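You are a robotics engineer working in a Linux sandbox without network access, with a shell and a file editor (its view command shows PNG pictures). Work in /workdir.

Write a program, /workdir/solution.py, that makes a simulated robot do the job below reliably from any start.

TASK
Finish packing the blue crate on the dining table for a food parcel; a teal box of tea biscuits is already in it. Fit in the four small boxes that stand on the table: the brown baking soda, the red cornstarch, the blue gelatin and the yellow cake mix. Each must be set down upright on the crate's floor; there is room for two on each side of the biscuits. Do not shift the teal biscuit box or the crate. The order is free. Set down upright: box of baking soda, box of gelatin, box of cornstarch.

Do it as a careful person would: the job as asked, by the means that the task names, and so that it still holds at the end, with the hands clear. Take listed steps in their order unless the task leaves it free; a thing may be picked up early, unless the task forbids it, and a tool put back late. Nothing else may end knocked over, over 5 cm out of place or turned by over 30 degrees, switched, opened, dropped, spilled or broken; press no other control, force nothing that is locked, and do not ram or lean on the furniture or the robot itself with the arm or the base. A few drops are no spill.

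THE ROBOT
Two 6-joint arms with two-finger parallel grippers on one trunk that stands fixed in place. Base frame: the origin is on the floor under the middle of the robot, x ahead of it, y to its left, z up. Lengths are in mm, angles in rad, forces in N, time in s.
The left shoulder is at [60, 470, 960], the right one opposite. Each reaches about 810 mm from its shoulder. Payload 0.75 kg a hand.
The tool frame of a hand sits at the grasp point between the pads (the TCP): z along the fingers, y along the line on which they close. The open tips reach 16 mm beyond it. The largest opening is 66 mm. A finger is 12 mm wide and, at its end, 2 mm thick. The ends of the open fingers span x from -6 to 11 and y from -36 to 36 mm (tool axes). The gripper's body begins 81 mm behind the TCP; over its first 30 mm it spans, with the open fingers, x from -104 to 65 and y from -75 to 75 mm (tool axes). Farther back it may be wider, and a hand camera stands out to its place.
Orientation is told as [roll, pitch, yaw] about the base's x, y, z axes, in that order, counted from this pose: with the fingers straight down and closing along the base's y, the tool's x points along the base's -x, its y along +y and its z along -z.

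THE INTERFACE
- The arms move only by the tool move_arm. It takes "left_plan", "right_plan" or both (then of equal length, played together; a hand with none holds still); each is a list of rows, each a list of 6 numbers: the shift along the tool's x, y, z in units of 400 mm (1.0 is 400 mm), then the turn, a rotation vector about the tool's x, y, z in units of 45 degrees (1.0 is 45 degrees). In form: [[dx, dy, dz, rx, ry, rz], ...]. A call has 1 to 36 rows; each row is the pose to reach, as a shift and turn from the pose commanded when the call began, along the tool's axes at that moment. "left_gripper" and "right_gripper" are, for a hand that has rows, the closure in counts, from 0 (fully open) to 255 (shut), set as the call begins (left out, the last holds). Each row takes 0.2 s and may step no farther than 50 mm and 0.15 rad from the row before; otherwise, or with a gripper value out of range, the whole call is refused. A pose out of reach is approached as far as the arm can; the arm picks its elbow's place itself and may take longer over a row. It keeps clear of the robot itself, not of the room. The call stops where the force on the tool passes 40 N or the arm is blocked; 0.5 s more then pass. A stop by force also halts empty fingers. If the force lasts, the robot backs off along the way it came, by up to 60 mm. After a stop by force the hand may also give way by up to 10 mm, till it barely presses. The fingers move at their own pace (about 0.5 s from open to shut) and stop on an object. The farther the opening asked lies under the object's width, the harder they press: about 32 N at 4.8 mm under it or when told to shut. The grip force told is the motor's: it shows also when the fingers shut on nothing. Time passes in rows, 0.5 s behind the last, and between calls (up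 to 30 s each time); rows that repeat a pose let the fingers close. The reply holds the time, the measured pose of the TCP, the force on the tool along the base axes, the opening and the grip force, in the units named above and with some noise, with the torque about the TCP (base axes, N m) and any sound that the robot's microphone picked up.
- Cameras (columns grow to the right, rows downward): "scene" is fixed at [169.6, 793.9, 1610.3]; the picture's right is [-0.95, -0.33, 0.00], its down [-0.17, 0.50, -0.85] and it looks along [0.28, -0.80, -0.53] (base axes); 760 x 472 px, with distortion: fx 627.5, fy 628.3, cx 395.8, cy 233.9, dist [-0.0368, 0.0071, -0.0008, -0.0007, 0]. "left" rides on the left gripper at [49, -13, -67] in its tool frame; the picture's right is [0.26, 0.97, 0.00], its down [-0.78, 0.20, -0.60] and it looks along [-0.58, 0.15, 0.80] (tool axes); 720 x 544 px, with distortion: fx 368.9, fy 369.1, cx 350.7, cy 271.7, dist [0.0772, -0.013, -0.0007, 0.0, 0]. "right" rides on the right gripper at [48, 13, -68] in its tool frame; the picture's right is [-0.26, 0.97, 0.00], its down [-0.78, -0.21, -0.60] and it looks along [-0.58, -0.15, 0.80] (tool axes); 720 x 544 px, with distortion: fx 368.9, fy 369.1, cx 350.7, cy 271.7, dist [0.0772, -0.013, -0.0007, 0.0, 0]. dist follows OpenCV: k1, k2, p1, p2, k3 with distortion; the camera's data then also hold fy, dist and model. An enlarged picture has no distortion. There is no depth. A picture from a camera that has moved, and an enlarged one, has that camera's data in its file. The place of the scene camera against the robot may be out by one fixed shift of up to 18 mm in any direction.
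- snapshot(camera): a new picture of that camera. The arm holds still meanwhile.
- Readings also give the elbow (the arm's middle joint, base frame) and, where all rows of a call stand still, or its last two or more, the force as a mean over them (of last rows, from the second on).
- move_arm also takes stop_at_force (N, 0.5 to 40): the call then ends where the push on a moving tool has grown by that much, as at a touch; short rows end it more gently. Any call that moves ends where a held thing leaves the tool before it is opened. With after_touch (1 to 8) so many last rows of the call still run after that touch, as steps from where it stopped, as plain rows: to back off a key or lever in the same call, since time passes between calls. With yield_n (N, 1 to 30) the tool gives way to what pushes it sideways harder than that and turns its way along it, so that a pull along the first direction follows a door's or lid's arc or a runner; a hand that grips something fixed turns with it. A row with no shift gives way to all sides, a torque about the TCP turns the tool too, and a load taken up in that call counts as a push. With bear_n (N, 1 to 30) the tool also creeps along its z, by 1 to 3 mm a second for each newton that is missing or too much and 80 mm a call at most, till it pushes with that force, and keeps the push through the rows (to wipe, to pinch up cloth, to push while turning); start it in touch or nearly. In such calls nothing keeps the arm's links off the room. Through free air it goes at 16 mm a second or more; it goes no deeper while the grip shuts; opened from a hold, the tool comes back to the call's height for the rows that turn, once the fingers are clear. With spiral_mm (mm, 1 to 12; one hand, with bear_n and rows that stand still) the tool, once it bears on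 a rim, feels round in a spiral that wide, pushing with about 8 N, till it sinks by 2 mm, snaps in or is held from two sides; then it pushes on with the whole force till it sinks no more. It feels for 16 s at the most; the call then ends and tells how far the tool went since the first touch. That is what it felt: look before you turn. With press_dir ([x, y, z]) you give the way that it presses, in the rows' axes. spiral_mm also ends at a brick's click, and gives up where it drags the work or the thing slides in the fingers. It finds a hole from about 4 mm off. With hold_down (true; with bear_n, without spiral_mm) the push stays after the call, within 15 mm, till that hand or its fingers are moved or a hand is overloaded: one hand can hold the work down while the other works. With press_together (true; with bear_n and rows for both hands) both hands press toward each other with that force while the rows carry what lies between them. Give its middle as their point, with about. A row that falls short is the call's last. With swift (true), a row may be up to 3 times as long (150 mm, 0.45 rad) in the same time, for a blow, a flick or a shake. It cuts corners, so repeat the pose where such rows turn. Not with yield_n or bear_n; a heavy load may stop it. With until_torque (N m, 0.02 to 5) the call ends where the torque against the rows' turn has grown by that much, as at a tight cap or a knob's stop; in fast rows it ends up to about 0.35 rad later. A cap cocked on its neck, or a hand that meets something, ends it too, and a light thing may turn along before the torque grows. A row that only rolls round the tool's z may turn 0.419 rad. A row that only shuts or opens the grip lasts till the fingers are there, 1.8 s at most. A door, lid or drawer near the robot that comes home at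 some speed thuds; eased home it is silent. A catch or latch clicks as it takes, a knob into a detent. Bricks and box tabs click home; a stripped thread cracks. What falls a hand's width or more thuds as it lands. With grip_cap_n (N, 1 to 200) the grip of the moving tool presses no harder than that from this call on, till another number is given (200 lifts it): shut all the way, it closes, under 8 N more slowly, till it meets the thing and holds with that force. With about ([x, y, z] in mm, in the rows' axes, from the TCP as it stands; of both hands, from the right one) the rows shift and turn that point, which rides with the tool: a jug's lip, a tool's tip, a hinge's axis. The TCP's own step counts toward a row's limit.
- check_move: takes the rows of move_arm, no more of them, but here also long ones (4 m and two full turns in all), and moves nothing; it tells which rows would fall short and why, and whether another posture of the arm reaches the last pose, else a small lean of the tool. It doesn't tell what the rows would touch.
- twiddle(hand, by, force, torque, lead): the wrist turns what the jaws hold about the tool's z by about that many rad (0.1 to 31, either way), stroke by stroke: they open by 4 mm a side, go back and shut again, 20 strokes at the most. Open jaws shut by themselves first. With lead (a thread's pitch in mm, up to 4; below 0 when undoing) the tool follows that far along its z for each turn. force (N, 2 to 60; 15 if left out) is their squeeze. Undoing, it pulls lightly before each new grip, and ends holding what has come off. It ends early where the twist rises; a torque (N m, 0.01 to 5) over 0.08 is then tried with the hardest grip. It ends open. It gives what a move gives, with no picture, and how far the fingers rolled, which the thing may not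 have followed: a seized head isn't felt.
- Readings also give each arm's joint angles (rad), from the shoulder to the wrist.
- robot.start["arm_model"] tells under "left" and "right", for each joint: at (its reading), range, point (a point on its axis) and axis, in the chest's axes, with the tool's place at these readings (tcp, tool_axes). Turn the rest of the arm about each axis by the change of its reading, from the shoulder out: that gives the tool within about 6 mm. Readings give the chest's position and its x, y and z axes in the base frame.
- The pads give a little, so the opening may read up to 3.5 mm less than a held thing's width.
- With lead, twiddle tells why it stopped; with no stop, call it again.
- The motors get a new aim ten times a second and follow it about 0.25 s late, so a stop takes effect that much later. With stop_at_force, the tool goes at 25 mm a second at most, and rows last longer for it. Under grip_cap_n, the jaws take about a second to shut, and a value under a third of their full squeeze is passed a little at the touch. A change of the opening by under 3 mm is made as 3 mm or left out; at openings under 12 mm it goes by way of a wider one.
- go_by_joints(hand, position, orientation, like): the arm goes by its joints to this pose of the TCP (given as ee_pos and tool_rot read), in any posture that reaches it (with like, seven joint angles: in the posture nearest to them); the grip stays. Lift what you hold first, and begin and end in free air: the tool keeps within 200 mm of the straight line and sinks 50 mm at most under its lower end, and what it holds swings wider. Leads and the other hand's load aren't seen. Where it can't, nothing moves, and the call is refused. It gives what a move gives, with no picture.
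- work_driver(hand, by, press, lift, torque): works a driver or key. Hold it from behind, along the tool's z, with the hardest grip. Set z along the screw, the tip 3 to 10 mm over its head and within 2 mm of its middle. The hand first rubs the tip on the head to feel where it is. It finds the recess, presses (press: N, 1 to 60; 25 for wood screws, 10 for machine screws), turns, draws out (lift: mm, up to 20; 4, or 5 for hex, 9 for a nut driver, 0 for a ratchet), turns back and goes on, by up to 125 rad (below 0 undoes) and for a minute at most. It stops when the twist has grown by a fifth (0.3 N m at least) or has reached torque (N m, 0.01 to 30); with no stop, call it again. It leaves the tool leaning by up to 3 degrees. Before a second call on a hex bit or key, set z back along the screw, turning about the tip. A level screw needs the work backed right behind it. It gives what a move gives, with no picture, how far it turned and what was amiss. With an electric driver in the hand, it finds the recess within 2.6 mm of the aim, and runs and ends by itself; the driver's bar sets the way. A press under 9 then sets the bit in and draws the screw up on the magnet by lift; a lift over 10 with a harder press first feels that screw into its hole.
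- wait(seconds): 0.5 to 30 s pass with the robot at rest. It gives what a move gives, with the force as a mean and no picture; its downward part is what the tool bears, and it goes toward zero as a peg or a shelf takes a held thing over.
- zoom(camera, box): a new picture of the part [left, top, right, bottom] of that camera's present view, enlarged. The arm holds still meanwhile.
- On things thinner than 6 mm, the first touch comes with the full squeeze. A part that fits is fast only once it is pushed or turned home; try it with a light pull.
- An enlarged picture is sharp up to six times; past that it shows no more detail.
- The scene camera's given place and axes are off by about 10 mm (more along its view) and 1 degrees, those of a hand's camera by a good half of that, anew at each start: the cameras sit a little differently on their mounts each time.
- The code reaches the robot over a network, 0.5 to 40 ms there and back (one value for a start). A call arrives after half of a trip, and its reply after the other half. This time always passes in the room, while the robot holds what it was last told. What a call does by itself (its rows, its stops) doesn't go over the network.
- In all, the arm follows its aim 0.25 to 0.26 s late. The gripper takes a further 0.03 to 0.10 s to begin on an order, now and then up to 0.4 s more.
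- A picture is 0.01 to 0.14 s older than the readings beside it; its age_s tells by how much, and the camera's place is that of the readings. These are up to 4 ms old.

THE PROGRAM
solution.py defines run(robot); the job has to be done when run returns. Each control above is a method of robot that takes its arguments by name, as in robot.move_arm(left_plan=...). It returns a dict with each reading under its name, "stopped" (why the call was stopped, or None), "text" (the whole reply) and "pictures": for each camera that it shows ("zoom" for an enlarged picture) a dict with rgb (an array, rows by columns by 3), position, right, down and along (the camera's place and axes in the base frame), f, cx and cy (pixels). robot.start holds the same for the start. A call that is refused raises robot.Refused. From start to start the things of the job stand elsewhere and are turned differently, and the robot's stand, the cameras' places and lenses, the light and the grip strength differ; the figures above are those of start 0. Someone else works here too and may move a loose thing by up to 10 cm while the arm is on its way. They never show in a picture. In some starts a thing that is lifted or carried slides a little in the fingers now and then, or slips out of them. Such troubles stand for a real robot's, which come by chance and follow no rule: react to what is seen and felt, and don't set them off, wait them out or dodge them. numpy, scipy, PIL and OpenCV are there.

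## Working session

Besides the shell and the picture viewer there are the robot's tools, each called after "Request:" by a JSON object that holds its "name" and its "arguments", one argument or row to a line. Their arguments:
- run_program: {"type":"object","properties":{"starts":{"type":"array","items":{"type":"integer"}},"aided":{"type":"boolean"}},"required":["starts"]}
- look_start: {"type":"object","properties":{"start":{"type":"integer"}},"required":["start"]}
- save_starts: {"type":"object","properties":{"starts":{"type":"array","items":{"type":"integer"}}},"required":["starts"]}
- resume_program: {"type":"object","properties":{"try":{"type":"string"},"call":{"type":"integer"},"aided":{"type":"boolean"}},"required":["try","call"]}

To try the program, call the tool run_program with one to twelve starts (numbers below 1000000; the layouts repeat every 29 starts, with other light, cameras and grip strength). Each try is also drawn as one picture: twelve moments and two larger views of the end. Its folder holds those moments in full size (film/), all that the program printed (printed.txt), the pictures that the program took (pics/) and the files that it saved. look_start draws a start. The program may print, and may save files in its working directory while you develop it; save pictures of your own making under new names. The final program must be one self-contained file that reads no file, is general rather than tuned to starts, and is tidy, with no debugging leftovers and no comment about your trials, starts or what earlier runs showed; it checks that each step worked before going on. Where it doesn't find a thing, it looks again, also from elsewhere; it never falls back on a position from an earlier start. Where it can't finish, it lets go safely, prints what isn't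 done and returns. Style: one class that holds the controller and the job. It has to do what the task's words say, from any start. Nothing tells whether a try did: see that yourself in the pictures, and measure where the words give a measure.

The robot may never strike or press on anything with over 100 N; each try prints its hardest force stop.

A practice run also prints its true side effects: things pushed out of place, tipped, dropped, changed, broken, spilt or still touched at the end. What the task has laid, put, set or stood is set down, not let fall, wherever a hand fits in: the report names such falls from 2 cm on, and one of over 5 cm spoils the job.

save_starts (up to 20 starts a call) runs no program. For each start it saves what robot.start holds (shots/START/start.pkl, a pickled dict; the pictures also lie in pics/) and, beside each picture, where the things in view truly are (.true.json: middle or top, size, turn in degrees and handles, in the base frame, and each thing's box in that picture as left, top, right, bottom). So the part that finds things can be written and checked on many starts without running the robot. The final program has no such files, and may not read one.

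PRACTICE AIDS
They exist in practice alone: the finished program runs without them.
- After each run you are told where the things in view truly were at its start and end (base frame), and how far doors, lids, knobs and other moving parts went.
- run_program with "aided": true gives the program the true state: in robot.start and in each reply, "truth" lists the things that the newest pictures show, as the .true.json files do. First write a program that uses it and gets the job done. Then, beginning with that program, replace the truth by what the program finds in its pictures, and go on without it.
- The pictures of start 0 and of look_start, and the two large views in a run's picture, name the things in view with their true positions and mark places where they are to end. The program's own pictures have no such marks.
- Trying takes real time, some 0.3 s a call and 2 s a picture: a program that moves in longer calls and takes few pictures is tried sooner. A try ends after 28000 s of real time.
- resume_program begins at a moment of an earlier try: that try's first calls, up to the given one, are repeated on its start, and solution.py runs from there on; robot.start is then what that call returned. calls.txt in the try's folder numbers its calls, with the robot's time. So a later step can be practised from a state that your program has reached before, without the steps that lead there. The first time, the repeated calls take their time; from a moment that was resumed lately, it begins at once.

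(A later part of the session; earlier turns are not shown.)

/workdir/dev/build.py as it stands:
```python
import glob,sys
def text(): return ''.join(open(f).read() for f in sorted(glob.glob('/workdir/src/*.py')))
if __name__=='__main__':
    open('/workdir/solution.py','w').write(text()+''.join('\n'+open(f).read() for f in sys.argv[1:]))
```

```bash
cd /workdir; python dev/build.py dev/logger.py; cat dev/logger.py; cd dev; nohup python t_plan.py 29 1 203 > /tmp/shake3.txt 2>&1 &
```

```text
import pickle, time, traceback
np.set_printoptions(precision=1,suppress=True,linewidth=220)
class Spy:
    def __init__(s,robot,out):
        s.r=robot; s.start=robot.start; s.Refused=robot.Refused; s.calls=[]; s.out=out; s.truth={}; s.n=0; s.note(robot.start,'start',{})
    def note(s,r,name,kw):
        s.calls.append((name,kw,{k:({c:{a:b for a,b in p.items() if a!='rgb'} for c,p in v.items()} if k=='pictures' else v) for k,v in r.items()}))
        for t in r.get('truth') or []:
            n='crate' if 'crate' in t['name'] else 'biscuits' if 'biscuit' in t['name'] else t['name'][7:]
            if 'yaw' in t: s.truth[n]=t
        extra=[l for l in r.get('text','').split('\n') if l and not l.startswith(('left','right','chest','time_s','truth','stop'))]
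        extra+=[l for l in r.get('text','').split('\n') if 'out of reach' in l]
        if name not in('start','zoom','snapshot') and (r.get('stopped') or extra): print('   !!',s.n,name,(r.get('stopped') or '')[:75],extra,file=s.out)
    def __getattr__(s,name):
        def call(**kw):
            r=getattr(s.r,name)(**kw); s.n+=1; s.note(r,name,kw); return r
        return call
class Logged(Packer):
    deep=0
    def log(s,*a): print('%3d'%s.robot.n,*a,file=s.robot.out,flush=True)
    def view_of(s,c,p):
        s.deep+=1; v=super().view_of(c,p); s.deep-=1; v.n=s.robot.n; s.fresh=getattr(s,'fresh',[])+[v]; return v
    def measure(s,v,n,search=None):
        f=super().measure(v,n,search)
        s.fits=getattr(s,'fits',[])+(['%s:%.2f/%d'%(v.camera[0],f.support,f.count)] if f else [])
        return f
    def follow(s,n,views,*a,**k):
        s.fits=[]; r=super().follow(n,views,*a,**k); r.fits=s.fits
        if not s.deep and r.due: s.log('   follow',n,*s.fits,s.err(n))
        return r
    def best_of(s,t):
        s.deep+=1; r=super().best_of(t); s.deep-=1; return r
    def adopt(s,r):
        ok=super().adopt(r)
        if r.due: s.log('   adopt' if ok else '   REJECT',r.name,'merit %.0f'%r.merit,*r.fits,s.err(r.name) if ok else r.place[:3,3])
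        return ok
    def err(s,n):
        T=s.robot.truth
        if n not in s.anchor or 'crate' not in s.anchor: return ''
        P=s.where(n); txt='at %s yaw %.0f tilt %.1f'%(P[:3,3],yaw_of(P)/DEG,tilt_of(P)/DEG)
        if n in T and 'crate' in T:
            e=P[:3,3]-T[n]['centre']; ec=s.where('crate')[:3,3]-T['crate']['centre']
            txt+=' ERR %s %.1f'%(e-ec*(n!='crate'),wrap(yaw_of(P)/DEG-T[n]['yaw']+90*(n=='biscuits'),180))
        return txt
    def flush(s):
        for v in getattr(s,'fresh',[]):
            im=v.image[:,:,::-1].clip(0,255).astype(np.uint8).copy()
            for n in s.anchor:
                e=visible_edges(v,MODELS[n],inverse(s.camera(v))@s.where(n,view=v),lambda P,e:np.zeros(len(P),bool))
                for q in e.pixel: cv2.circle(im,tuple((q*16).astype(int)),14,(0,255,0),-1,cv2.LINE_AA,4)
            cv2.imwrite('ov%03d_%s.jpg'%(v.n,v.camera),im,[cv2.IMWRITE_JPEG_QUALITY,80])
        s.fresh=[]
    def drive(s,hand,path,*a,**k):
        if 'crate' in s.anchor: s.flush()
        try: super().drive(hand,path,*a,**k)
        finally:
            g=tool_at(hand,path[-1]); A=s.arms[hand]; m=s.miss(hand,g)
            s.log(' drive',hand,len(path),'to',g[:3,3],'miss',m.mean(0),'max %.1f'%np.abs(m).max(),'q',s.true_joints(hand)/DEG,'bias',A.bias/DEG,'F',A.force,'w',A.width,'S %.0f'%strain_at(hand,s.true_joints(hand)))
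    def set_fingers(s,hand,w):
        s.flush(); super().set_fingers(hand,w); s.log(' fingers',hand,w,s.arms[hand].width)
    def choose(s,held=None):
        t=time.process_time(); p=super().choose(held)
        if p: s.log('CHOOSE','held' if held else '',p.name,p.hand,'lean %.0f'%(np.arccos(min(1,-p.grip[2,2]))/DEG),'from',s.where(p.name)[:3,3],'%.0f'%(yaw_of(s.where(p.name))/DEG),'to',p.end[:3,3],'%.0f'%(yaw_of(p.end)/DEG),'PACKS' if p.packs else 'DRAGS skew %.0f'%(wrap(np.arctan2(-p.grasp[0,1],p.grasp[1,1]),np.pi)/DEG) if p.drags else 'TABLE','cost %.1f'%p.cost,'%.1fs'%(time.process_time()-t))
        else: s.log('CHOOSE nothing',held)
        return p
    def check_hold(s,n):
        super().check_hold(n); G=inverse(s.in_hand(n)); s.log('  hold',n,'pads',carry(G,PADS[None])[0],'lean %.1f'%(np.arccos(min(1,-G[2,2]))/DEG),'y axis',G[:3,1]/DEG)
    def set_down(s,n):
        super().set_down(n); s.robot.snapshot(camera='scene') if s.robot.truth else 0; s.log('LET GO',n,s.err(n),'TRUE',*[s.robot.truth.get(n,{}).get(k) for k in ('centre','yaw','tilt')])
    def take_note(s,t):
        s.log('SETBACK',t); super().take_note(t)
_require=require
def run(robot):
    global require
    out=open('log.txt','w'); spy=Spy(robot,out); p=Logged(spy); t=time.time()
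    def require(c,tr):
        if not c: p.log('TROUBLE',tr)
        _require(c,tr)
    try: p.run()
    except Exception: traceback.print_exc(); traceback.print_exc(file=out)
    p.flush(); p.log('END %.0fs cpu %.0fs'%(time.time()-t,time.process_time()),'offsets',*[p.state[PART[h+' joints']]/DEG for h in HANDS])
    pickle.dump(spy.calls,open('calls.pkl','wb')); out.close()
```

Request:
{"name": "run_program", "arguments": {
  "starts": [18,25,14,15,17,19,20,27,28,7],
  "aided": true
}}

```text
start 18: the program ran to its end; ended at 398 s after 238 calls; force stops 0; side effects: none; picture: runs/012_start18/film.png
truly, at the start (base frame, mm): box of baking soda middle [732.0, -309.0, 825.0], turned -87.0 degrees; recycling crate middle [580.0, -100.0, 805.0], turned 0.0 degrees; box of gelatin middle [589.0, 252.0, 825.0], turned -171.0 degrees; box of cornstarch middle [543.0, -421.0, 825.0], turned 141.0 degrees; box of cake mix middle [500.0, 120.0, 825.0], turned 0.0 degrees; box of tea biscuits middle [580.0, -100.0, 794.0], turned 90.0 degrees
truly, at the end (base frame, mm): box of baking soda middle [508.0, -150.0, 829.0], turned -179.0 degrees; recycling crate middle [580.0, -100.0, 805.0], turned 0.0 degrees; box of gelatin middle [508.0, -63.0, 829.0], turned 120.0 degrees; box of cornstarch middle [655.0, -164.0, 829.0], turned -180.0 degrees; box of cake mix middle [655.0, -65.0, 829.0], turned 61.0 degrees
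truly, parts that move: near table leaf slides from 0 (shut) to 300 (open) mm: 0 at the start, 0 to 0 on the way, 0 at the end; far table leaf slides from 0 (shut) to 300 (open) mm: 0 at the start, 0 to 0 on the way, 0 at the end
All four boxes stand upright in the crate.

start 25: the program ran to its end; ended at 402 s after 242 calls; force stops 0; side effects: none; picture: runs/012_start25/film.png
truly, at the start (base frame, mm): box of baking soda middle [697.0, -451.0, 825.0], turned -95.0 degrees; recycling crate middle [580.0, -100.0, 805.0], turned 0.0 degrees; box of gelatin middle [658.0, 244.0, 825.0], turned 174.0 degrees; box of cornstarch middle [457.0, -410.0, 825.0], turned 102.0 degrees; box of cake mix middle [458.0, 122.0, 825.0], turned 91.0 degrees; box of tea biscuits middle [580.0, -100.0, 794.0], turned 90.0 degrees
truly, at the end (base frame, mm): box of baking soda middle [654.0, -159.0, 829.0], turned -180.0 degrees; recycling crate middle [580.0, -100.0, 805.0], turned 0.0 degrees; box of gelatin middle [505.0, -64.0, 829.0], turned 121.0 degrees; box of cornstarch middle [504.0, -149.0, 829.0], turned 180.0 degrees; box of cake mix middle [654.0, -70.0, 829.0], turned -179.0 degrees
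truly, parts that move: near table leaf slides from 0 (shut) to 300 (open) mm: 0 at the start, 0 to 0 on the way, 0 at the end; far table leaf slides from 0 (shut) to 300 (open) mm: 0 at the start, 0 to 0 on the way, 0 at the end
All four boxes stand upright in the crate.

start 14: the program ran to its end; ended at 373 s after 223 calls; force stops 0; side effects: none; picture: runs/012_start14/film.png
truly, at the start (base frame, mm): box of baking soda middle [698.0, -317.0, 825.0], turned 0.0 degrees; recycling crate middle [580.0, -100.0, 805.0], turned 0.0 degrees; box of gelatin middle [685.0, 189.0, 825.0], turned -173.0 degrees; box of cornstarch middle [523.0, -299.0, 825.0], turned -175.0 degrees; box of cake mix middle [534.0, 121.0, 825.0], turned -99.0 degrees; box of tea biscuits middle [580.0, -100.0, 794.0], turned 90.0 degrees
truly, at the end (base frame, mm): box of baking soda middle [507.0, -151.0, 829.0], turned 0.0 degrees; recycling crate middle [580.0, -100.0, 805.0], turned 0.0 degrees; box of gelatin middle [508.0, -65.0, 829.0], turned 120.0 degrees; box of cornstarch middle [653.0, -160.0, 829.0], turned 180.0 degrees; box of cake mix middle [653.0, -64.0, 829.0], turned 60.0 degrees
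truly, parts that move: near table leaf slides from 0 (shut) to 300 (open) mm: 0 at the start, 0 to 0 on the way, 0 at the end; far table leaf slides from 0 (shut) to 300 (open) mm: 0 at the start, 0 to 0 on the way, 0 at the end
All four boxes stand upright in the crate.

start 15: the program ran to its end; ended at 288 s after 184 calls; force stops 0; side effects: none; picture: runs/012_start15/film.png
truly, at the start (base frame, mm): box of baking soda middle [696.0, -257.0, 825.0], turned -162.0 degrees; recycling crate middle [530.0, -100.0, 805.0], turned 0.0 degrees; box of gelatin middle [600.0, 120.0, 825.0], turned 0.0 degrees; box of cornstarch middle [481.0, -359.0, 825.0], turned -168.0 degrees; box of cake mix middle [501.0, 181.0, 825.0], turned -87.0 degrees; box of tea biscuits middle [530.0, -100.0, 794.0], turned 90.0 degrees
truly, at the end (base frame, mm): box of baking soda middle [604.0, -148.0, 829.0], turned -180.0 degrees; recycling crate middle [530.0, -100.0, 805.0], turned 0.0 degrees; box of gelatin middle [604.0, -65.0, 829.0], turned -60.0 degrees; box of cornstarch middle [456.0, -150.0, 829.0], turned -180.0 degrees; box of cake mix middle [453.0, -63.0, 829.0], turned -59.0 degrees; box of tea biscuits middle [530.0, -100.0, 794.0], turned 90.0 degrees
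truly, parts that move: near table leaf slides from 0 (shut) to 300 (open) mm: 0 at the start, 0 to 0 on the way, 0 at the end
All four boxes stand upright in the crate.

start 17: the program ran to its end; ended at 259 s after 173 calls; force stops 0; side effects: none; picture: runs/012_start17/film.png
truly, at the start (base frame, mm): box of baking soda middle [685.0, -327.0, 825.0], turned 174.0 degrees; recycling crate middle [530.0, -150.0, 805.0], turned 0.0 degrees; box of gelatin middle [503.0, 12.0, 825.0], turned 171.0 degrees; box of cornstarch middle [468.0, -362.0, 825.0], turned 14.0 degrees; box of cake mix middle [402.0, 75.0, 825.0], turned 92.0 degrees; box of tea biscuits middle [530.0, -150.0, 794.0], turned 90.0 degrees
truly, at the end (base frame, mm): box of baking soda middle [603.0, -188.0, 829.0], turned -121.0 degrees; recycling crate middle [530.0, -150.0, 805.0], turned 0.0 degrees; box of gelatin middle [605.0, -92.0, 829.0], turned 180.0 degrees; box of cornstarch middle [455.0, -209.0, 829.0], turned 0.0 degrees; box of cake mix middle [457.0, -133.0, 829.0], turned 120.0 degrees; box of tea biscuits middle [530.0, -150.0, 794.0], turned 90.0 degrees
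All four boxes stand upright in the crate.

start 19: the program ran to its end; ended at 426 s after 264 calls; force stops 0; side effects: none; picture: runs/012_start19/film.png
truly, at the start (base frame, mm): box of baking soda middle [650.0, -170.0, 825.0], turned 0.0 degrees; recycling crate middle [580.0, 50.0, 805.0], turned 0.0 degrees; box of gelatin middle [679.0, 208.0, 825.0], turned 40.0 degrees; box of cornstarch middle [549.0, -228.0, 825.0], turned 53.0 degrees; box of cake mix middle [556.0, 257.0, 825.0], turned 90.0 degrees; box of tea biscuits middle [580.0, 50.0, 794.0], turned 90.0 degrees
truly, at the end (base frame, mm): box of baking soda middle [507.0, -7.0, 829.0], turned -1.0 degrees; recycling crate middle [580.0, 50.0, 805.0], turned 0.0 degrees; box of gelatin middle [654.0, 111.0, 829.0], turned 1.0 degrees; box of cornstarch middle [507.0, 87.0, 829.0], turned 60.0 degrees; box of cake mix middle [656.0, 11.0, 829.0], turned 120.0 degrees
truly, parts that move: far table leaf slides from 0 (shut) to 300 (open) mm: 0 at the start, 0 to 0 on the way, 0 at the end; near table leaf slides from 0 (shut) to 300 (open) mm: 0 at the start, 0 to 0 on the way, 0 at the end
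Setback: the gelatin is held too high.
Setback: the baking soda is held too high.
All four boxes stand upright in the crate.

start 20: the program ran to its end; ended at 333 s after 213 calls; force stops 0; side effects: none; picture: runs/012_start20/film.png
truly, at the start (base frame, mm): box of baking soda middle [600.0, -370.0, 825.0], turned 0.0 degrees; recycling crate middle [530.0, -150.0, 805.0], turned 0.0 degrees; box of gelatin middle [566.0, 128.0, 825.0], turned -18.0 degrees; box of cornstarch middle [428.0, -404.0, 825.0], turned 85.0 degrees; box of cake mix middle [514.0, 50.0, 825.0], turned 175.0 degrees; box of tea biscuits middle [530.0, -150.0, 794.0], turned 90.0 degrees
truly, at the end (base frame, mm): box of baking soda middle [455.0, -199.0, 829.0], turned 0.0 degrees; recycling crate middle [530.0, -150.0, 805.0], turned 0.0 degrees; box of gelatin middle [456.0, -113.0, 829.0], turned -60.0 degrees; box of cornstarch middle [603.0, -186.0, 829.0], turned 59.0 degrees; box of cake mix middle [604.0, -100.0, 829.0], turned 180.0 degrees; box of tea biscuits middle [530.0, -150.0, 794.0], turned 90.0 degrees
All four boxes stand upright in the crate.

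start 27: the program ran to its end; ended at 441 s after 274 calls; force stops 0; side effects: none; picture: runs/012_start27/film.png
truly, at the start (base frame, mm): box of baking soda middle [685.0, -353.0, 825.0], turned -91.0 degrees; recycling crate middle [580.0, -100.0, 805.0], turned 0.0 degrees; box of gelatin middle [563.0, 232.0, 825.0], turned 48.0 degrees; box of cornstarch middle [518.0, -304.0, 825.0], turned 1.0 degrees; box of cake mix middle [457.0, 179.0, 825.0], turned -163.0 degrees
truly, at the end (base frame, mm): box of baking soda middle [655.0, -158.0, 829.0], turned -180.0 degrees; recycling crate middle [580.0, -100.0, 805.0], turned 0.0 degrees; box of gelatin middle [507.0, -63.0, 829.0], turned -59.0 degrees; box of cornstarch middle [506.0, -149.0, 829.0], turned 0.0 degrees; box of cake mix middle [656.0, -62.0, 829.0], turned -119.0 degrees
truly, parts that move: near table leaf slides from 0 (shut) to 300 (open) mm: 0 at the start, 0 to 0 on the way, 0 at the end; far table leaf slides from 0 (shut) to 300 (open) mm: 0 at the start, 0 to 0 on the way, 0 at the end
Setback: the cake mix is held too high.
All four boxes stand upright in the crate.

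start 28: the program ran to its end; ended at 316 s after 209 calls; force stops 0; side effects: none; picture: runs/012_start28/film.png
truly, at the start (base frame, mm): box of baking soda middle [560.0, -499.0, 825.0], turned -176.0 degrees; recycling crate middle [530.0, -150.0, 805.0], turned 0.0 degrees; box of gelatin middle [582.0, 22.0, 825.0], turned -100.0 degrees; box of cornstarch middle [450.0, -370.0, 825.0], turned 0.0 degrees; box of cake mix middle [456.0, 171.0, 825.0], turned 17.0 degrees; box of tea biscuits middle [530.0, -150.0, 794.0], turned 90.0 degrees
truly, at the end (base frame, mm): box of baking soda middle [605.0, -184.0, 829.0], turned -120.0 degrees; recycling crate middle [530.0, -150.0, 805.0], turned 0.0 degrees; box of gelatin middle [600.0, -86.0, 829.0], turned 180.0 degrees; box of cornstarch middle [455.0, -198.0, 829.0], turned 0.0 degrees; box of cake mix middle [456.0, -116.0, 829.0], turned -60.0 degrees; box of tea biscuits middle [530.0, -150.0, 794.0], turned 90.0 degrees
All four boxes stand upright in the crate.

start 7: the program ran to its end; ended at 383 s after 256 calls; force stops 0; side effects: none; picture: runs/012_start7/film.png
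truly, at the start (base frame, mm): box of baking soda middle [674.0, -316.0, 825.0], turned -85.0 degrees; recycling crate middle [530.0, -150.0, 805.0], turned 0.0 degrees; box of gelatin middle [581.0, 32.0, 825.0], turned 99.0 degrees; box of cornstarch middle [442.0, -350.0, 825.0], turned 0.0 degrees; box of cake mix middle [416.0, 78.0, 825.0], turned -40.0 degrees; box of tea biscuits middle [530.0, -150.0, 794.0], turned 90.0 degrees
truly, at the end (base frame, mm): box of baking soda middle [602.0, -190.0, 829.0], turned -121.0 degrees; recycling crate middle [530.0, -150.0, 805.0], turned 0.0 degrees; box of gelatin middle [456.0, -104.0, 829.0], turned -1.0 degrees; box of cornstarch middle [456.0, -203.0, 829.0], turned -1.0 degrees; box of cake mix middle [605.0, -104.0, 829.0], turned 180.0 degrees; box of tea biscuits middle [530.0, -150.0, 794.0], turned 90.0 degrees
All four boxes stand upright in the crate.
```

```bash
cd /workdir; for s in 19 27 7 25; do echo == $s; grep -E "CHOOSE|TROUBLE|SETBACK|hold |LET GO|!!|REJECT" runs/012_start$s/log.txt | cut -c1-210; done; cat /tmp/shake3.txt | wc -l; grep FAIL /tmp/shake3.txt | cut -c1-300
```

```text
== 19
 14 CHOOSE  cake mix left lean 72 from [561.5 257.9 823.1] 90 to [659.5  13.3 827. ] -60 PACKS cost 20.8 1.2s
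 31   hold cake mix pads [-1.1 -0.2 46.8] lean 71.6 y axis [-0.4 57.3  0.3]
 31 CHOOSE held cake mix left lean 72 from [562.7 256.8 847.7] -90 to [659.3  13.2 826.8] -60 PACKS cost 18.2 0.7s
 37   hold cake mix pads [-1.2 -0.  46.8] lean 71.7 y axis [-0.5 57.3  0.4]
 44   hold cake mix pads [-1.1 -0.  47.1] lean 71.9 y axis [-0.6 57.3  0.3]
 52 LET GO cake mix at [660.2  11.8 827.5] yaw -60 tilt 0.4 ERR [-0.4 -0.   0.6] -0.3 TRUE [656.0, 12.0, 829.0] 120.0 0
 60 CHOOSE  gelatin left lean 55 from [685.1 208.4 822.3] 40 to [656.8 218.1 822.7] 0 DRAGS skew -15 cost 15.3 0.8s
 77 LET GO gelatin at [654.6 212.4 823.9] yaw -1 tilt 1.4 ERR [-2.  -2.5  0.1] -5.6 TRUE [652.0, 215.0, 826.0] 5.0 1
 86 CHOOSE  gelatin left lean 64 from [656.5 214.1 822.4] 5 to [659.4 109.9 826.5] -0 PACKS cost 8.9 0.8s
104   hold gelatin pads [ 5.4  0.2 73.3] lean 64.0 y axis [ 0.1 57.3 -1.5]
104 TROUBLE the gelatin is held too high
104 SETBACK the gelatin is held too high
105 LET GO gelatin at [653.3 219.1 822.9] yaw 6 tilt 1.7 ERR [-1.3  2.3 -3. ] -0.5 TRUE [650.0, 217.0, 828.0] 6.0 2
114 CHOOSE  gelatin left lean 72 from [656.  219.4 822.5] 6 to [659.4 109.7 826.6] -0 PACKS cost 9.2 0.8s
131   hold gelatin pads [ 0.8 -0.3 47.5] lean 71.9 y axis [ 0.  57.3  0.2]
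131 CHOOSE held gelatin left lean 72 from [656.2 221.  842.9] 6 to [659.4 109.6 826.7] -0 PACKS cost 7.0 0.5s
136   hold gelatin pads [ 1.2 -0.3 54.3] lean 71.8 y axis [-0.  57.3 -0.1]
145   hold gelatin pads [ 1.3 -0.3 54.8] lean 71.9 y axis [-0.3 57.3  0.3]
148 LET GO gelatin at [659.  111.1 826.7] yaw 0 tilt 0.1 ERR [ 0.4  1.3 -0.2] -0.8 TRUE [654.0, 110.0, 829.0] 1.0 0
157 CHOOSE  cornstarch right lean 55 from [ 552.8 -229.2  822.6] 53 to [510.8  86.9 827.1] 60 PACKS cost 5.7 0.6s
173   hold cornstarch pads [-0.2  0.  46. ] lean 55.5 y axis [-0.  57.3  0.4]
173 CHOOSE held cornstarch right lean 55 from [ 553.1 -229.9  841.5] 53 to [510.8  87.1 827. ] 60 PACKS cost 3.6 0.3s
179   hold cornstarch pads [-0.3  0.  46. ] lean 55.5 y axis [ 0.1 57.3  0.2]
186   hold cornstarch pads [-0.5  0.1 45.9] lean 55.5 y axis [ 0.3 57.3  0.1]
189 LET GO cornstarch at [511.   87.1 827.3] yaw 60 tilt 0.5 ERR [0.5 0.2 0.4] 0.2 TRUE [506.0, 87.0, 829.0] 60.0 1
197 CHOOSE  baking soda right lean 64 from [ 654.2 -171.4  822.6] -0 to [510.5  -9.9 827. ] -0 PACKS cost 2.9 0.3s
213   hold baking soda pads [ 3.  -0.1 75. ] lean 64.3 y axis [-0.5 57.3  1.1]
213 TROUBLE the baking soda is held too high
213 SETBACK the baking soda is held too high
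214 LET GO baking soda at [ 651.5 -173.9  822.5] yaw -1 tilt 1.0 ERR [-0.1 -2.9 -1.5] 0.1 TRUE [647.0, -171.0, 826.0] -1.0 1
223 CHOOSE  baking soda right lean 72 from [ 651.4 -173.3  822.8] -1 to [510.5  -9.7 827.1] -0 PACKS cost 3.0 0.3s
240   hold baking soda pads [-1.9  0.3 47.4] lean 71.3 y axis [ 0.2 57.3  0.5]
240 CHOOSE held baking soda right lean 71 from [ 652.  -172.5  843. ] -1 to [510.5  -9.7 827.2] -0 PACKS cost 0.8 0.1s
246   hold baking soda pads [-2.3  0.3 47.3] lean 71.3 y axis [ 0.1 57.3  0.5]
253   hold baking soda pads [-2.   0.3 53.3] lean 71.9 y axis [ 0.1 57.3  0.3]
255 LET GO baking soda at [511.9  -8.9 828.1] yaw -1 tilt 0.8 ERR [ 0.4 -1.1 -0. ] 0.3 TRUE [507.0, -8.0, 830.0] -1.0 1
== 27
 15 CHOOSE  cake mix left lean 45 from [467.8 180.4 823.1] 16 to [493.9  91.9 823.2] 30 TABLE cost 23.6 2.8s
 31   hold cake mix pads [ 2.6 -0.2 60.5] lean 44.5 y axis [-0.3 57.3 -0.5]
 31 TROUBLE the cake mix is held too high
 31 SETBACK the cake mix is held too high
 32 LET GO cake mix at [465.9 184.9 823.1] yaw 16 tilt 0.6 ERR [ 0.1  4.2 -1.4] 0.3 TRUE [456.0, 180.0, 826.0] -164.0 0
 41 CHOOSE  cake mix left lean 55 from [465.9 183.  823.1] 16 to [494.1  92.6 823.3] 30 TABLE cost 23.8 2.7s
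 57   hold cake mix pads [ 2.6  0.5 40.4] lean 54.8 y axis [ 0.2 57.3 -0.2]
 57 CHOOSE held cake mix left lean 55 from [464.3 185.4 845.1] 16 to [494.1  92.6 823.5] 30 TABLE cost 21.6 1.7s
 62   hold cake mix pads [ 3.1  0.8 40.3] lean 54.7 y axis [-0.1 57.3 -0.1]
 66 LET GO cake mix at [494.7  91.2 823.1] yaw 30 tilt 0.7 ERR [ 1.6  3.5 -0.5] 0.0 TRUE [483.0, 87.0, 825.0] -150.0 1
 75 CHOOSE  cake mix right lean 72 from [493.6  89.5 823.5] 30 to [664.5 -62.2 827.7] 60 PACKS cost 19.4 2.7s
 92   hold cake mix pads [ 1.  -0.1 48.9] lean 71.9 y axis [ 0.1 57.3  0.1]
 92 CHOOSE held cake mix right lean 72 from [492.8  90.2 846.1] 30 to [664.6 -61.9 827.6] 60 PACKS cost 16.0 1.4s
 98   hold cake mix pads [ 1.2 -0.2 49.4] lean 71.9 y axis [-0.1 57.3  0.2]
110   hold cake mix pads [ 1.  -0.2 49.2] lean 71.7 y axis [ 0.3 57.3 -0. ]
113 LET GO cake mix at [666.7 -61.5 828.2] yaw 60 tilt 0.5 ERR [ 0.6 -1.   0.6] -0.6 TRUE [656.0, -62.0, 829.0] -119.0 0
121 CHOOSE  baking soda right lean 64 from [ 694.6 -353.4  823.5] 89 to [ 662.2 -338.5  823.6] 60 DRAGS skew -23 cost 15.0 1.7s
139 LET GO baking soda at [ 667.5 -342.   826. ] yaw 59 tilt 1.4 ERR [ 0.4 -5.7  1.5] -5.1 TRUE [657.0, -338.0, 826.0] -116.0 1
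147 CHOOSE  baking soda right lean 55 from [ 666.6 -339.1  823.3] 64 to [ 664.3 -158.6  827.3] -0 PACKS cost 8.5 1.7s
164   hold baking soda pads [-0.4  0.  38.7] lean 54.8 y axis [ 0.3 57.3  0.5]
164 CHOOSE held baking soda right lean 55 from [ 669.6 -338.8  851.7] 64 to [ 664.4 -158.3  827.3] -0 PACKS cost 6.7 0.8s
169   hold baking soda pads [ 0.8 -0.4 38.6] lean 54.7 y axis [ 0.3 57.3  0.1]
176   hold baking soda pads [ 1.  -0.8 38.6] lean 54.9 y axis [-0.1 57.3  0.3]
179 LET GO baking soda at [ 665.2 -158.4  827.1] yaw -0 tilt 0.3 ERR [ 0.2 -2.4 -0.2] -0.1 TRUE [655.0, -158.0, 829.0] -180.0 0
189 CHOOSE  cornstarch right lean 15 from [ 527.8 -303.2  823.2] 1 to [ 515.8 -148.   827.2] -0 PACKS cost 5.4 1.2s
204   hold cornstarch pads [-0.1  0.1 37.5] lean 14.5 y axis [ 0.  57.3 -0.3]
204 CHOOSE held cornstarch right lean 14 from [ 528.2 -303.7  846.7] 0 to [ 515.8 -148.   827. ] -0 PACKS cost 3.4 0.6s
209   hold cornstarch pads [-0.1  0.2 37.5] lean 14.4 y axis [-0.  57.3 -0.1]
217   hold cornstarch pads [-0.3  0.3 37.7] lean 14.5 y axis [-0.2 57.3 -0.2]
220 LET GO cornstarch at [ 516.8 -147.9  827.1] yaw -0 tilt 0.9 ERR [ 0.9 -0.9 -0.1] -0.0 TRUE [506.0, -149.0, 829.0] 0.0 0
228 CHOOSE  gelatin left lean 55 from [574.3 235.3 822.9] 47 to [515.8 -61.  827.2] -60 PACKS cost 2.8 0.6s
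249   hold gelatin pads [-1.   0.3 41.7] lean 55.0 y axis [-0.1 57.3 -0.1]
249 CHOOSE held gelatin left lean 55 from [576.3 236.9 846.2] 47 to [515.8 -60.9 827.4] -60 PACKS cost 0.6 0.1s
255   hold gelatin pads [ 1.9  0.6 40.3] lean 55.1 y axis [-0.4 57.3 -0. ]
262   hold gelatin pads [ 2.1  0.8 40.7] lean 55.4 y axis [-0.4 57.3 -0.1]
265 LET GO gelatin at [516.4 -59.4 826.8] yaw -60 tilt 0.0 ERR [-0.5  1.4 -0.7] -0.6 TRUE [507.0, -63.0, 829.0] -59.0 0
== 7
 14 CHOOSE  baking soda right lean 64 from [ 674.6 -318.   823. ] 95 to [ 576.7 -320.5  823.2] 90 DRAGS skew -23 cost 23.2 1.5s
 27 LET GO baking soda at [ 576.2 -320.7  824.8] yaw 90 tilt 0.2 ERR [ 0.7 -3.6  1. ] -0.9 TRUE [578.0, -316.0, 825.0] -89.0 0
 35 CHOOSE  cake mix left lean 30 from [412.9  79.  823.8] 140 to [455.5  40.6 823.8] -90 TABLE cost 14.5 1.6s
 51   hold cake mix pads [-1.  -0.1 38.6] lean 29.4 y axis [ 0.2 57.3  0.1]
 51 CHOOSE held cake mix left lean 29 from [412.5  79.4 845.8] -40 to [455.3  41.  823.7] -90 TABLE cost 12.5 1.0s
 56   hold cake mix pads [-0.8 -0.1 39.4] lean 29.4 y axis [ 0.2 57.3  0.1]
 60 LET GO cake mix at [457.6  41.4 823.5] yaw -90 tilt 0.8 ERR [ 0.3  2.4 -0.3] -0.0 TRUE [460.0, 40.0, 825.0] -90.0 1
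 68 CHOOSE  cake mix right lean 45 from [458.1  41.8 823.8] -90 to [ 601.8 -100.9  827.9] 0 PACKS cost 12.4 1.4s
 83   hold cake mix pads [ 0.3 -0.  37.1] lean 44.4 y axis [-0.  57.3 -0.2]
 83 CHOOSE held cake mix right lean 44 from [460.1  39.5 845.2] 89 to [ 602.3 -100.6  828.1] 0 PACKS cost 10.4 0.9s
 89   hold cake mix pads [ 0.5 -0.7 35.8] lean 43.9 y axis [ 0.5 57.3 -0.4]
 97   hold cake mix pads [ 0.  -0.6 36.4] lean 43.9 y axis [ 0.9 57.3 -0.9]
 99 LET GO cake mix at [ 603.1 -101.9  828.1] yaw 1 tilt 0.7 ERR [0.2 3.  0.1] 0.7 TRUE [605.0, -104.0, 829.0] 180.0 0
108 CHOOSE  baking soda right lean 30 from [ 577.2 -316.   824. ] 91 to [ 602.5 -187.8  827.9] 60 PACKS cost 9.5 1.1s
122   hold baking soda pads [-2.8  0.1 36.8] lean 29.6 y axis [ 0.1 57.3 -0. ]
122 CHOOSE held baking soda right lean 30 from [ 575.4 -316.2  841.5] 91 to [ 602.2 -187.6  827.9] 60 PACKS cost 7.3 0.7s
127   hold baking soda pads [-2.6  0.3 36.9] lean 29.8 y axis [ 0.1 57.3  0.1]
142   hold baking soda pads [-2.9  0.2 36.8] lean 29.5 y axis [ 0.3 57.3 -0.2]
145 LET GO baking soda at [ 601.5 -187.2  828.9] yaw 60 tilt 0.0 ERR [1.  2.8 0. ] 0.9 TRUE [603.0, -189.0, 830.0] -121.0 1
153 CHOOSE  cornstarch right lean 0 from [ 440.7 -350.7  824.1] 0 to [ 453.7 -201.4  827.9] 0 PACKS cost 7.1 0.8s
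168   hold cornstarch pads [ 1.4  0.  38.5] lean 1.0 y axis [ 0.2 57.3 -0.9]
168 CHOOSE held cornstarch right lean 1 from [ 439.3 -351.8  846.6] 0 to [ 453.7 -201.3  828. ] 0 PACKS cost 5.0 0.4s
173   hold cornstarch pads [ 1.2 -0.1 38.5] lean 0.9 y axis [ 0.2 57.3 -0.9]
181   hold cornstarch pads [ 1.3 -0.2 38.5] lean 1.2 y axis [ 0.2 57.3 -1.2]
183 LET GO cornstarch at [ 454.8 -201.8  828.6] yaw -0 tilt 0.7 ERR [1.4 2.3 0.8] 0.7 TRUE [456.0, -203.0, 829.0] -1.0 0
191 CHOOSE  gelatin left lean 64 from [578.8  34.1 824.2] 99 to [479.4  40.9 823.8] -105 DRAGS skew 0 cost 5.3 0.8s
204 LET GO gelatin at [476.2  42.4 824.7] yaw -105 tilt 0.6 ERR [-0.5  2.5  1. ] 0.5 TRUE [479.0, 41.0, 825.0] 74.0 0
212 CHOOSE  gelatin right lean 45 from [476.8  42.2 824.1] -106 to [ 453.6 -101.5  827.8] 0 PACKS cost 2.6 0.6s
226   hold gelatin pads [-1.  -0.1 37.6] lean 44.7 y axis [-0.2 57.3  0.1]
226 CHOOSE held gelatin right lean 45 from [476.   41.3 844.8] 74 to [ 453.7 -101.5  827.7] 0 PACKS cost 0.6 0.1s
232   hold gelatin pads [-0.5 -0.3 36.8] lean 44.1 y axis [-0.2 57.3  0. ]
245   hold gelatin pads [-0.6 -0.3 37. ] lean 44.2 y axis [ 0.1 57.3 -0.3]
248 LET GO gelatin at [ 454.  -101.5  828.6] yaw -0 tilt 0.3 ERR [0.2 3.9 1.1] 1.0 TRUE [456.0, -104.0, 829.0] -1.0 0
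== 25
 15 CHOOSE  cake mix left lean 45 from [458.7 128.  824. ] 92 to [487.7  96.8 823.9] 30 TABLE cost 25.4 4.3s
 30   hold cake mix pads [ 3.2  0.3 36.2] lean 44.4 y axis [-0.1 57.3 -0.2]
 30 CHOOSE held cake mix left lean 44 from [456.4 132.7 844.2] -89 to [487.5  97.2 824.4] 30 TABLE cost 23.3 2.7s
 35   hold cake mix pads [ 2.4  0.4 42.6] lean 44.7 y axis [-0.  57.3  0.4]
 39 LET GO cake mix at [488.9  96.6 823.9] yaw 30 tilt 0.8 ERR [-2.5  2.3 -0.7] 0.9 TRUE [488.0, 89.0, 825.0] -151.0 1
 49 CHOOSE  cake mix right lean 72 from [489.7  94.8 824.5] 30 to [657.3 -56.9 828.6] 61 PACKS cost 21.5 4.1s
 67   hold cake mix pads [-1.2 -0.1 45. ] lean 71.6 y axis [-5.4 57.   0. ]
 67 CHOOSE held cake mix right lean 72 from [490.6  95.2 845.9] 32 to [657.5 -65.9 828.5] 0 PACKS cost 18.2 2.6s
 73   hold cake mix pads [-1.5  0.2 44.6] lean 71.5 y axis [-6.4 56.9  0.3]
 80   hold cake mix pads [-2.   0.3 44.5] lean 71.5 y axis [-6.6 56.9  0.4]
 84 LET GO cake mix at [657.9 -63.8 828.5] yaw 1 tilt 0.5 ERR [0.7 0.3 0.1] -0.2 TRUE [654.0, -70.0, 829.0] -179.0 0
 93 CHOOSE  baking soda right lean 72 from [ 704.2 -445.3  824.3] 86 to [ 655.4 -430.2  824.4] 60 DRAGS skew -23 cost 16.9 2.8s
114 LET GO baking soda at [ 664.2 -434.6  836.2] yaw 59 tilt 2.9 ERR [ 9.9  2.5 11.8] -7.9 TRUE [651.0, -443.0, 825.0] -113.0 0
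122 CHOOSE  baking soda right lean 64 from [ 659.  -437.2  824.3] 67 to [ 658.3 -153.3  828.3] 1 PACKS cost 8.7 3.0s
137   hold baking soda pads [-0.4  0.3 44.1] lean 63.7 y axis [ 0.5 57.3 -0.1]
137 CHOOSE held baking soda right lean 64 from [ 656.8 -437.8  844.5] 67 to [ 658.4 -153.1  828.1] 1 PACKS cost 6.6 1.5s
144   hold baking soda pads [ 0.1  0.  47.8] lean 63.8 y axis [ 0.2 57.3 -0.2]
150   hold baking soda pads [ 0.2 -0.2 48.3] lean 64.0 y axis [ 0.1 57.3 -0.2]
152 LET GO baking soda at [ 658.9 -152.1  828.9] yaw 1 tilt 0.2 ERR [ 1.5  0.6 -0.4] 0.7 TRUE [654.0, -159.0, 830.0] -180.0 0
161 CHOOSE  cornstarch right lean 15 from [ 464.2 -406.8  824.2] 102 to [ 509.8 -144.5  828.1] 1 PACKS cost 5.6 2.0s
179   hold cornstarch pads [ 2.8 -0.2 37.2] lean 14.9 y axis [ 0.4 57.3  0.4]
179 CHOOSE held cornstarch right lean 15 from [ 463.7 -405.7  846.7] -78 to [ 509.7 -144.4  828.2] 1 PACKS cost 3.5 0.8s
185   hold cornstarch pads [ 3.2 -0.2 40.2] lean 15.0 y axis [ 0.1 57.3 -0.1]
192   hold cornstarch pads [ 3.  -0.2 40.5] lean 15.0 y axis [ 0.2 57.3 -0.1]
194 LET GO cornstarch at [ 509.3 -144.3  828.5] yaw 1 tilt 0.4 ERR [ 1.9 -1.7  0.1] 0.5 TRUE [504.0, -149.0, 829.0] 180.0 0
202 CHOOSE  gelatin left lean 45 from [658.9 253.1 824. ] -5 to [508.8 -57.4 828.4] -59 PACKS cost 2.8 1.0s
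218   hold gelatin pads [ 0.8  0.  38.9] lean 44.7 y axis [ 0.1 57.3 -0.3]
218 CHOOSE held gelatin left lean 45 from [659.  255.7 843.1] -4 to [508.8 -57.4 828.5] -59 PACKS cost 1.0 0.3s
224   hold gelatin pads [ 0.9  0.1 38.5] lean 44.6 y axis [-0.1 57.3 -0.3]
231   hold gelatin pads [ 0.8 -0.  38.8] lean 44.6 y axis [-0.1 57.3 -0.3]
234 LET GO gelatin at [509.1 -57.5 828.2] yaw -59 tilt 0.2 ERR [-0.3 -1.  -0.4] -0.0 TRUE [506.0, -63.0, 829.0] 121.0 0
96
47 ba@(768,-366,-87) FAIL 3/21s q5 10 cost 1013.5 | ca L30>tab(-96,192,-105) 499/537 125/134 | ca R55>IN(74,-37,60) 543/542 150/148 | co R15>IN(-74,-50,0) 469/520 111/128 | ge L55>IN(-74,37,-60) 438/528 119/147
112 ba@(779,-483,-95) FAIL 4/21s q5 12 cost 1012.9 | co R55>IN(74,-37,60) 431/542 102/148 | ca L55>IN(-74,37,-60) 436/528 115/147 | ge L45>tab(-96,192,30) 505/543 136/137 | ge R72>IN(-74,-60,0) 525/396 148/114
116 ba@(853,-367,-129) FAIL 2/8s q5 9 cost 1012.8 | ca R64>IN(74,-37,60) 551/528 151/147 | co R15>IN(-74,-50,0) 410/520 95/128 | ge L72>IN(-74,37,-60) 524/499 146/144
```

View /workdir/runs/012_start19/film.png

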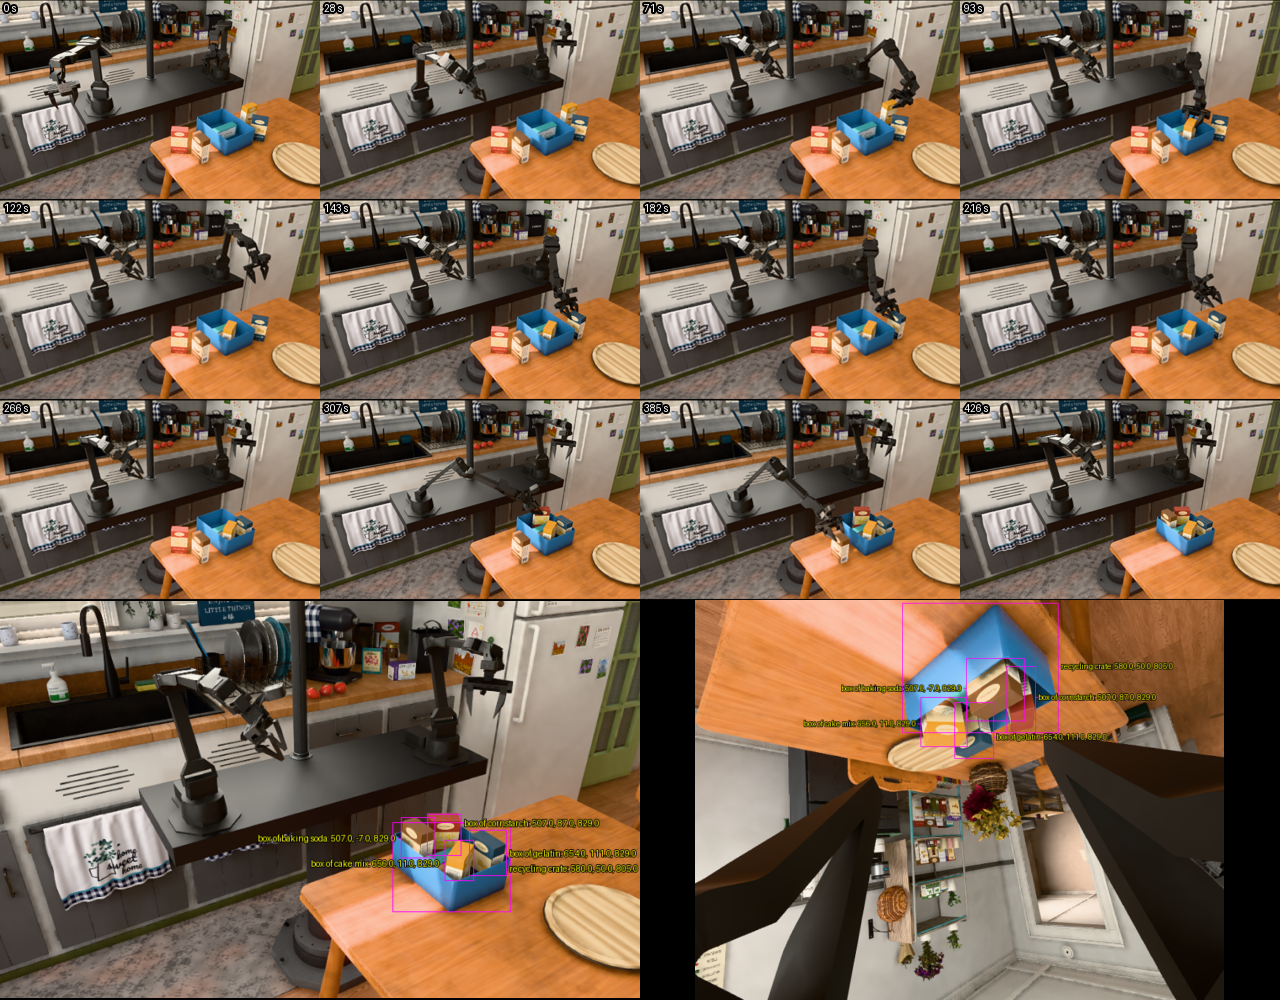

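```bash
cd /workdir; awk '$1>=47 && $1<=86' runs/012_start25/log.txt | cut -c1-230; ls runs/012_start25 | grep ov0[67]
```

```text
 49    follow crate s:0.84/168 l:0.76/154 r:0.79/164 at [583.6 -94.7 804.4] yaw 0 tilt 0.0 ERR [ 3.6  5.3 -0.6] 0.5
 49    follow baking soda s:0.90/146 l:0.87/170 r:0.87/99 at [ 703.8 -445.4  824.4] yaw 86 tilt 0.0 ERR [ 3.1  0.3 -0.1] 0.8
 49    follow cornstarch s:0.88/145 l:0.89/52 at [ 462.7 -406.5  824.4] yaw 102 tilt 0.0 ERR [ 2.1 -1.8 -0.1] 0.3
 49    follow gelatin s:0.89/178 l:0.71/146 r:0.54/14 at [659.2 252.3 824.1] yaw -5 tilt 0.0 ERR [-2.4  3.  -0.3] 0.9
 49    adopt cake mix merit 100 s:0.86/167 l:0.91/119 r:0.80/137 at [489.7  94.8 824.5] yaw 30 tilt 0.0 ERR [-2.8  1.3 -0. ] 0.6
 49 CHOOSE  cake mix right lean 72 from [489.7  94.8 824.5] 30 to [657.3 -56.9 828.6] 61 PACKS cost 21.5 4.1s
 50  drive left 5 to [ 351.1  341.7 1115.3] miss [-0.8  1.6  0.6] max 1.6 q [ -9.8 -22.5 107.2 -23.   74.7  50.2] bias [-1.   0.6 -0.3  0.9 -0.2 -0.8] F [-9.2  2.8 -8.7] w 65.5 S 616
 52  drive right 25 to [480.2  90.  962. ] miss [  6.2  -6.5 -13.1] max 13.1 q [  58.4   42.8   71.9 -101.2   21.5  108.9] bias [-0.3 -0.5 -0.6  0.8 -0.2  0.2] F [-10.3 -14.6   4.6] w 66.1 S 1467
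 55    follow crate s:0.89/78 l:0.64/99 at [583.6 -94.6 804.3] yaw 0 tilt 0.0 ERR [ 3.6  5.4 -0.7] 0.5
 55    follow baking soda l:0.55/12 at [ 703.9 -445.2  824.3] yaw 86 tilt 0.0 ERR [ 3.3  0.4 -0. ] 0.8
 55    follow gelatin s:0.91/142 l:0.91/41 r:0.84/105 at [658.9 252.2 824.1] yaw -5 tilt 0.1 ERR [-2.5  2.9 -0.3] 0.9
 55    adopt cake mix merit 91 s:0.89/165 l:0.90/146 r:0.85/25 at [490.3  94.4 824.4] yaw 30 tilt 0.0 ERR [-2.1  1.  -0. ] 0.9
 56  drive right 2 to [480.8  89.5 962. ] miss [ 1.6 -0.8 -5.4] max 5.4 q [  58.4   42.3   71.8 -102.5   20.   110. ] bias [-0.1 -1.  -0.5  0.8 -0.1  0.2] F [ 0.   1.6 -7.9] w 66.1 S 1467
 57  drive right 4 to [480.8  89.5 924. ] miss [ 1.9 -2.9  4. ] max 4.0 q [  58.2   44.7   73.5 -114.2   21.3  122.6] bias [ 0.1 -0.5 -0.8  0.7  0.1  0.2] F [2.9 3.  5.3] w 66.1 S 1471
 58  drive right 1 to [480.8  89.5 924. ] miss [ 0.9 -1.3 -0.5] max 1.3 q [  58.5   45.4   73.2 -114.7   21.7  123. ] bias [ 0.1 -0.6 -0.8  0.9 -0.   0.1] F [ -9.2 -15.7   5.3] w 66.1 S 1475
 59  drive right 1 to [480.8  89.5 924. ] miss [0.8 0.1 1.6] max 1.6 q [  58.6   45.4   72.7 -113.3   21.7  121.9] bias [ 0.1 -0.7 -0.5  0.3 -0.1  0.4] F [-5.7 -8.6 -0.2] w 66.1 S 1477
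 60  drive right 6 to [480.8  89.5 879. ] miss [-1.1 -0.8 -2. ] max 2.0 q [  58.5   50.2   73.5 -125.2   24.   134.3] bias [ 0.1 -0.7 -0.7  0.5 -0.1  0.2] F [ 0.2 -0.7  4.7] w 66.1 S 1486
 62    follow crate l:0.79/90 at [583.4 -94.6 804.4] yaw 0 tilt 0.0 ERR [ 3.4  5.4 -0.6] 0.5
 62    follow baking soda l:0.87/63 at [ 703.6 -445.3  824.4] yaw 86 tilt 0.0 ERR [ 3.1  0.3 -0. ] 0.8
 62    follow gelatin l:0.92/41 r:0.82/28 at [658.8 252.3 824. ] yaw -5 tilt 0.1 ERR [-2.6  2.9 -0.3] 0.9
 62    adopt cake mix merit 39 l:0.85/132 r:0.89/32 at [490.1  93.9 824.4] yaw 30 tilt 0.0 ERR [-2.3  0.4 -0. ] 1.0
 63  fingers right 0 45.4
 64  drive right 3 to [481.2  87.5 901.6] miss [-0.2  0.4 -4.1] max 4.3 q [  58.5   47.9   73.7 -120.7   23.1  129.4] bias [ 0.  -1.1 -0.5  0.5 -0.2  0.3] F [ 10.5  15.5 -15.1] w 45.2 S 1480
 67    follow crate s:0.90/74 l:0.75/88 at [583.5 -94.6 804.4] yaw 0 tilt 0.0 ERR [ 3.5  5.4 -0.6] 0.4
 67    adopt cake mix merit 58 s:0.77/174 l:0.82/135 r:0.87/24 at [490.7  94.9 845.1] yaw 32 tilt 0.4 ERR [-1.9  0.4 -0.4] 2.1
 67    follow baking soda l:0.86/78 at [ 703.8 -445.3  824.4] yaw 86 tilt 0.0 ERR [ 3.3  0.2 -0. ] 0.8
 67    follow gelatin s:0.91/132 l:0.92/46 r:0.69/27 at [659.  252.5 824.1] yaw -5 tilt 0.1 ERR [-2.7  2.9 -0.4] 0.9
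 67   hold cake mix pads [-1.2 -0.1 45. ] lean 71.6 y axis [-5.4 57.   0. ]
 67 CHOOSE held cake mix right lean 72 from [490.6  95.2 845.9] 32 to [657.5 -65.9 828.5] 0 PACKS cost 18.2 2.6s
 68  drive left 5 to [ 360.2  342.2 1134.1] miss [-1.3 -0.4 -0.3] max 1.3 q [ -4.4 -27.1 113.  -35.2  65.7  54.8] bias [-1.1  0.7 -0.6  1.3 -0.3 -1.1] F [10.8 -1.9  7.4] w 65.5 S 625
 70  drive right 50 to [641.6 -71.3 996.2] miss [-0.5  0.9 12.8] max 14.0 q [ 44.1  43.9  58.9 -78.3  36.7  89.4] bias [-0.1 -0.3 -0.6  1.1 -0.1 -0.5] F [-18.3 -17.5  -2.7] w 45.2 S 1499
 73    follow crate s:0.74/115 l:0.80/104 at [583.4 -94.3 804.4] yaw 1 tilt 0.1 ERR [ 3.4  5.7 -0.6] 0.5
 73    adopt cake mix merit 67 s:0.82/176 l:0.81/141 r:0.84/24 at [652.5 -69.9 956.6] yaw -1 tilt 1.2 ERR [0.1 1.4 1.1] 0.3
 73    follow baking soda l:0.88/77 at [ 704.2 -445.2  824.4] yaw 86 tilt 0.1 ERR [ 3.7  0.1 -0.1] 0.8
 73    follow gelatin s:0.89/35 at [658.8 252.5 824. ] yaw -5 tilt 0.1 ERR [-2.6  2.8 -0.5] 1.0
 73   hold cake mix pads [-1.5  0.2 44.6] lean 71.5 y axis [-6.4 56.9  0.3]
 74  drive right 3 to [645.4 -66.8 987.8] miss [0.2 1.1 2.5] max 2.7 q [ 43.7  46.4  57.2 -77.2  35.2  88.4] bias [-0.  -0.2 -0.4  0.8 -0.  -0.3] F [-18.5 -18.1  -0.6] w 45.2 S 1520
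 75  drive right 5 to [645.4 -66.8 949.8] miss [ 0.6 -0.6  1.8] max 2.0 q [ 43.6  48.9  60.2 -85.3  34.3  98. ] bias [ 0.1 -0.  -0.6  1.   0.3 -0.7] F [1.6 3.9 2.6] w 45.2 S 1525
 76  drive right 7 to [645.4 -66.8 893.8] miss [ 0.8 -3.8 -2.6] max 5.1 q [ 43.7  54.8  60.9 -93.9  35.2 107.9] bias [ 0.1 -0.3 -0.5  0.8 -0.2 -0.1] F [-7.2 -7.4  3. ] w 45.2 S 1540
 77  drive right 1 to [646.7 -65.5 893.8] miss [-0.4  1.5  0.3] max 2.4 q [ 43.7  54.8  60.2 -93.5  34.2 108.4] bias [ 0.1 -0.3 -0.5  0.7  0.1 -0.4] F [-16.3 -15.6   3.3] w 45.2 S 1544
 80    follow crate s:0.72/139 l:0.60/122 r:0.92/12 at [583.3 -94.1 804.4] yaw 1 tilt 0.1 ERR [ 3.3  5.9 -0.6] 0.6
 80    adopt cake mix merit 40 s:0.81/114 l:0.78/80 r:0.85/24 at [658.4 -63.2 841.8] yaw 0 tilt 0.7 ERR [ 0.2 -0.   0.4] 0.5
 80    follow gelatin s:0.90/75 at [658.7 252.4 823.9] yaw -5 tilt 0.1 ERR [-2.5  2.6 -0.5] 1.0
 80   hold cake mix pads [-2.   0.3 44.5] lean 71.5 y axis [-6.6 56.9  0.4]
 81  drive right 1 to [645.7 -65.6 889.6] miss [1.5 0.3 4.5] max 4.9 q [ 43.7  54.9  60.3 -94.5  34.5 109. ] bias [ 0.1 -0.3 -0.1  0.6 -0.1 -0.2] F [2.7 1.4 2.3] w 45.2 S 1544
 82  drive right 1 to [645.7 -65.6 889.6] miss [-0.4 -0.3 -0.1] max 0.6 q [ 43.7  55.   61.  -95.   34.5 109.7] bias [ 0.1 -0.3 -0.2  0.8 -0.2 -0.5] F [-1.  -0.6  0.2] w 45.2 S 1541
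 83  drive right 2 to [645.2 -65.9 876.5] miss [0.3 0.9 3.1] max 3.4 q [ 43.7  56.1  61.  -97.3  34.4 111.9] bias [ 0.1 -0.3 -0.2  0.8 -0.2 -0.5] F [-3.  -1.8  2.8] w 45.2 S 1544
 84 LET GO cake mix at [657.9 -63.8 828.5] yaw 1 tilt 0.5 ERR [0.7 0.3 0.1] -0.2 TRUE [654.0, -70.0, 829.0] -179.0 0
 85  fingers right 55.0 55.1
 86  drive right 10 to [645.3 -65.  962.1] miss [-1.7  0.9 -8.6] max 8.6 q [ 43.8  48.8  59.6 -83.5  34.2  94.8] bias [-0.  -0.8 -0.3  0.5 -0.2  0.1] F [ 4.6  5.5 -7.5] w 55.1 S 1526
ov061_left.jpg
ov062_right.jpg
ov065_scene.jpg
ov066_left.jpg
ov067_right.jpg
ov071_scene.jpg
ov072_left.jpg
ov073_right.jpg
ov078_scene.jpg
ov079_left.jpg
```

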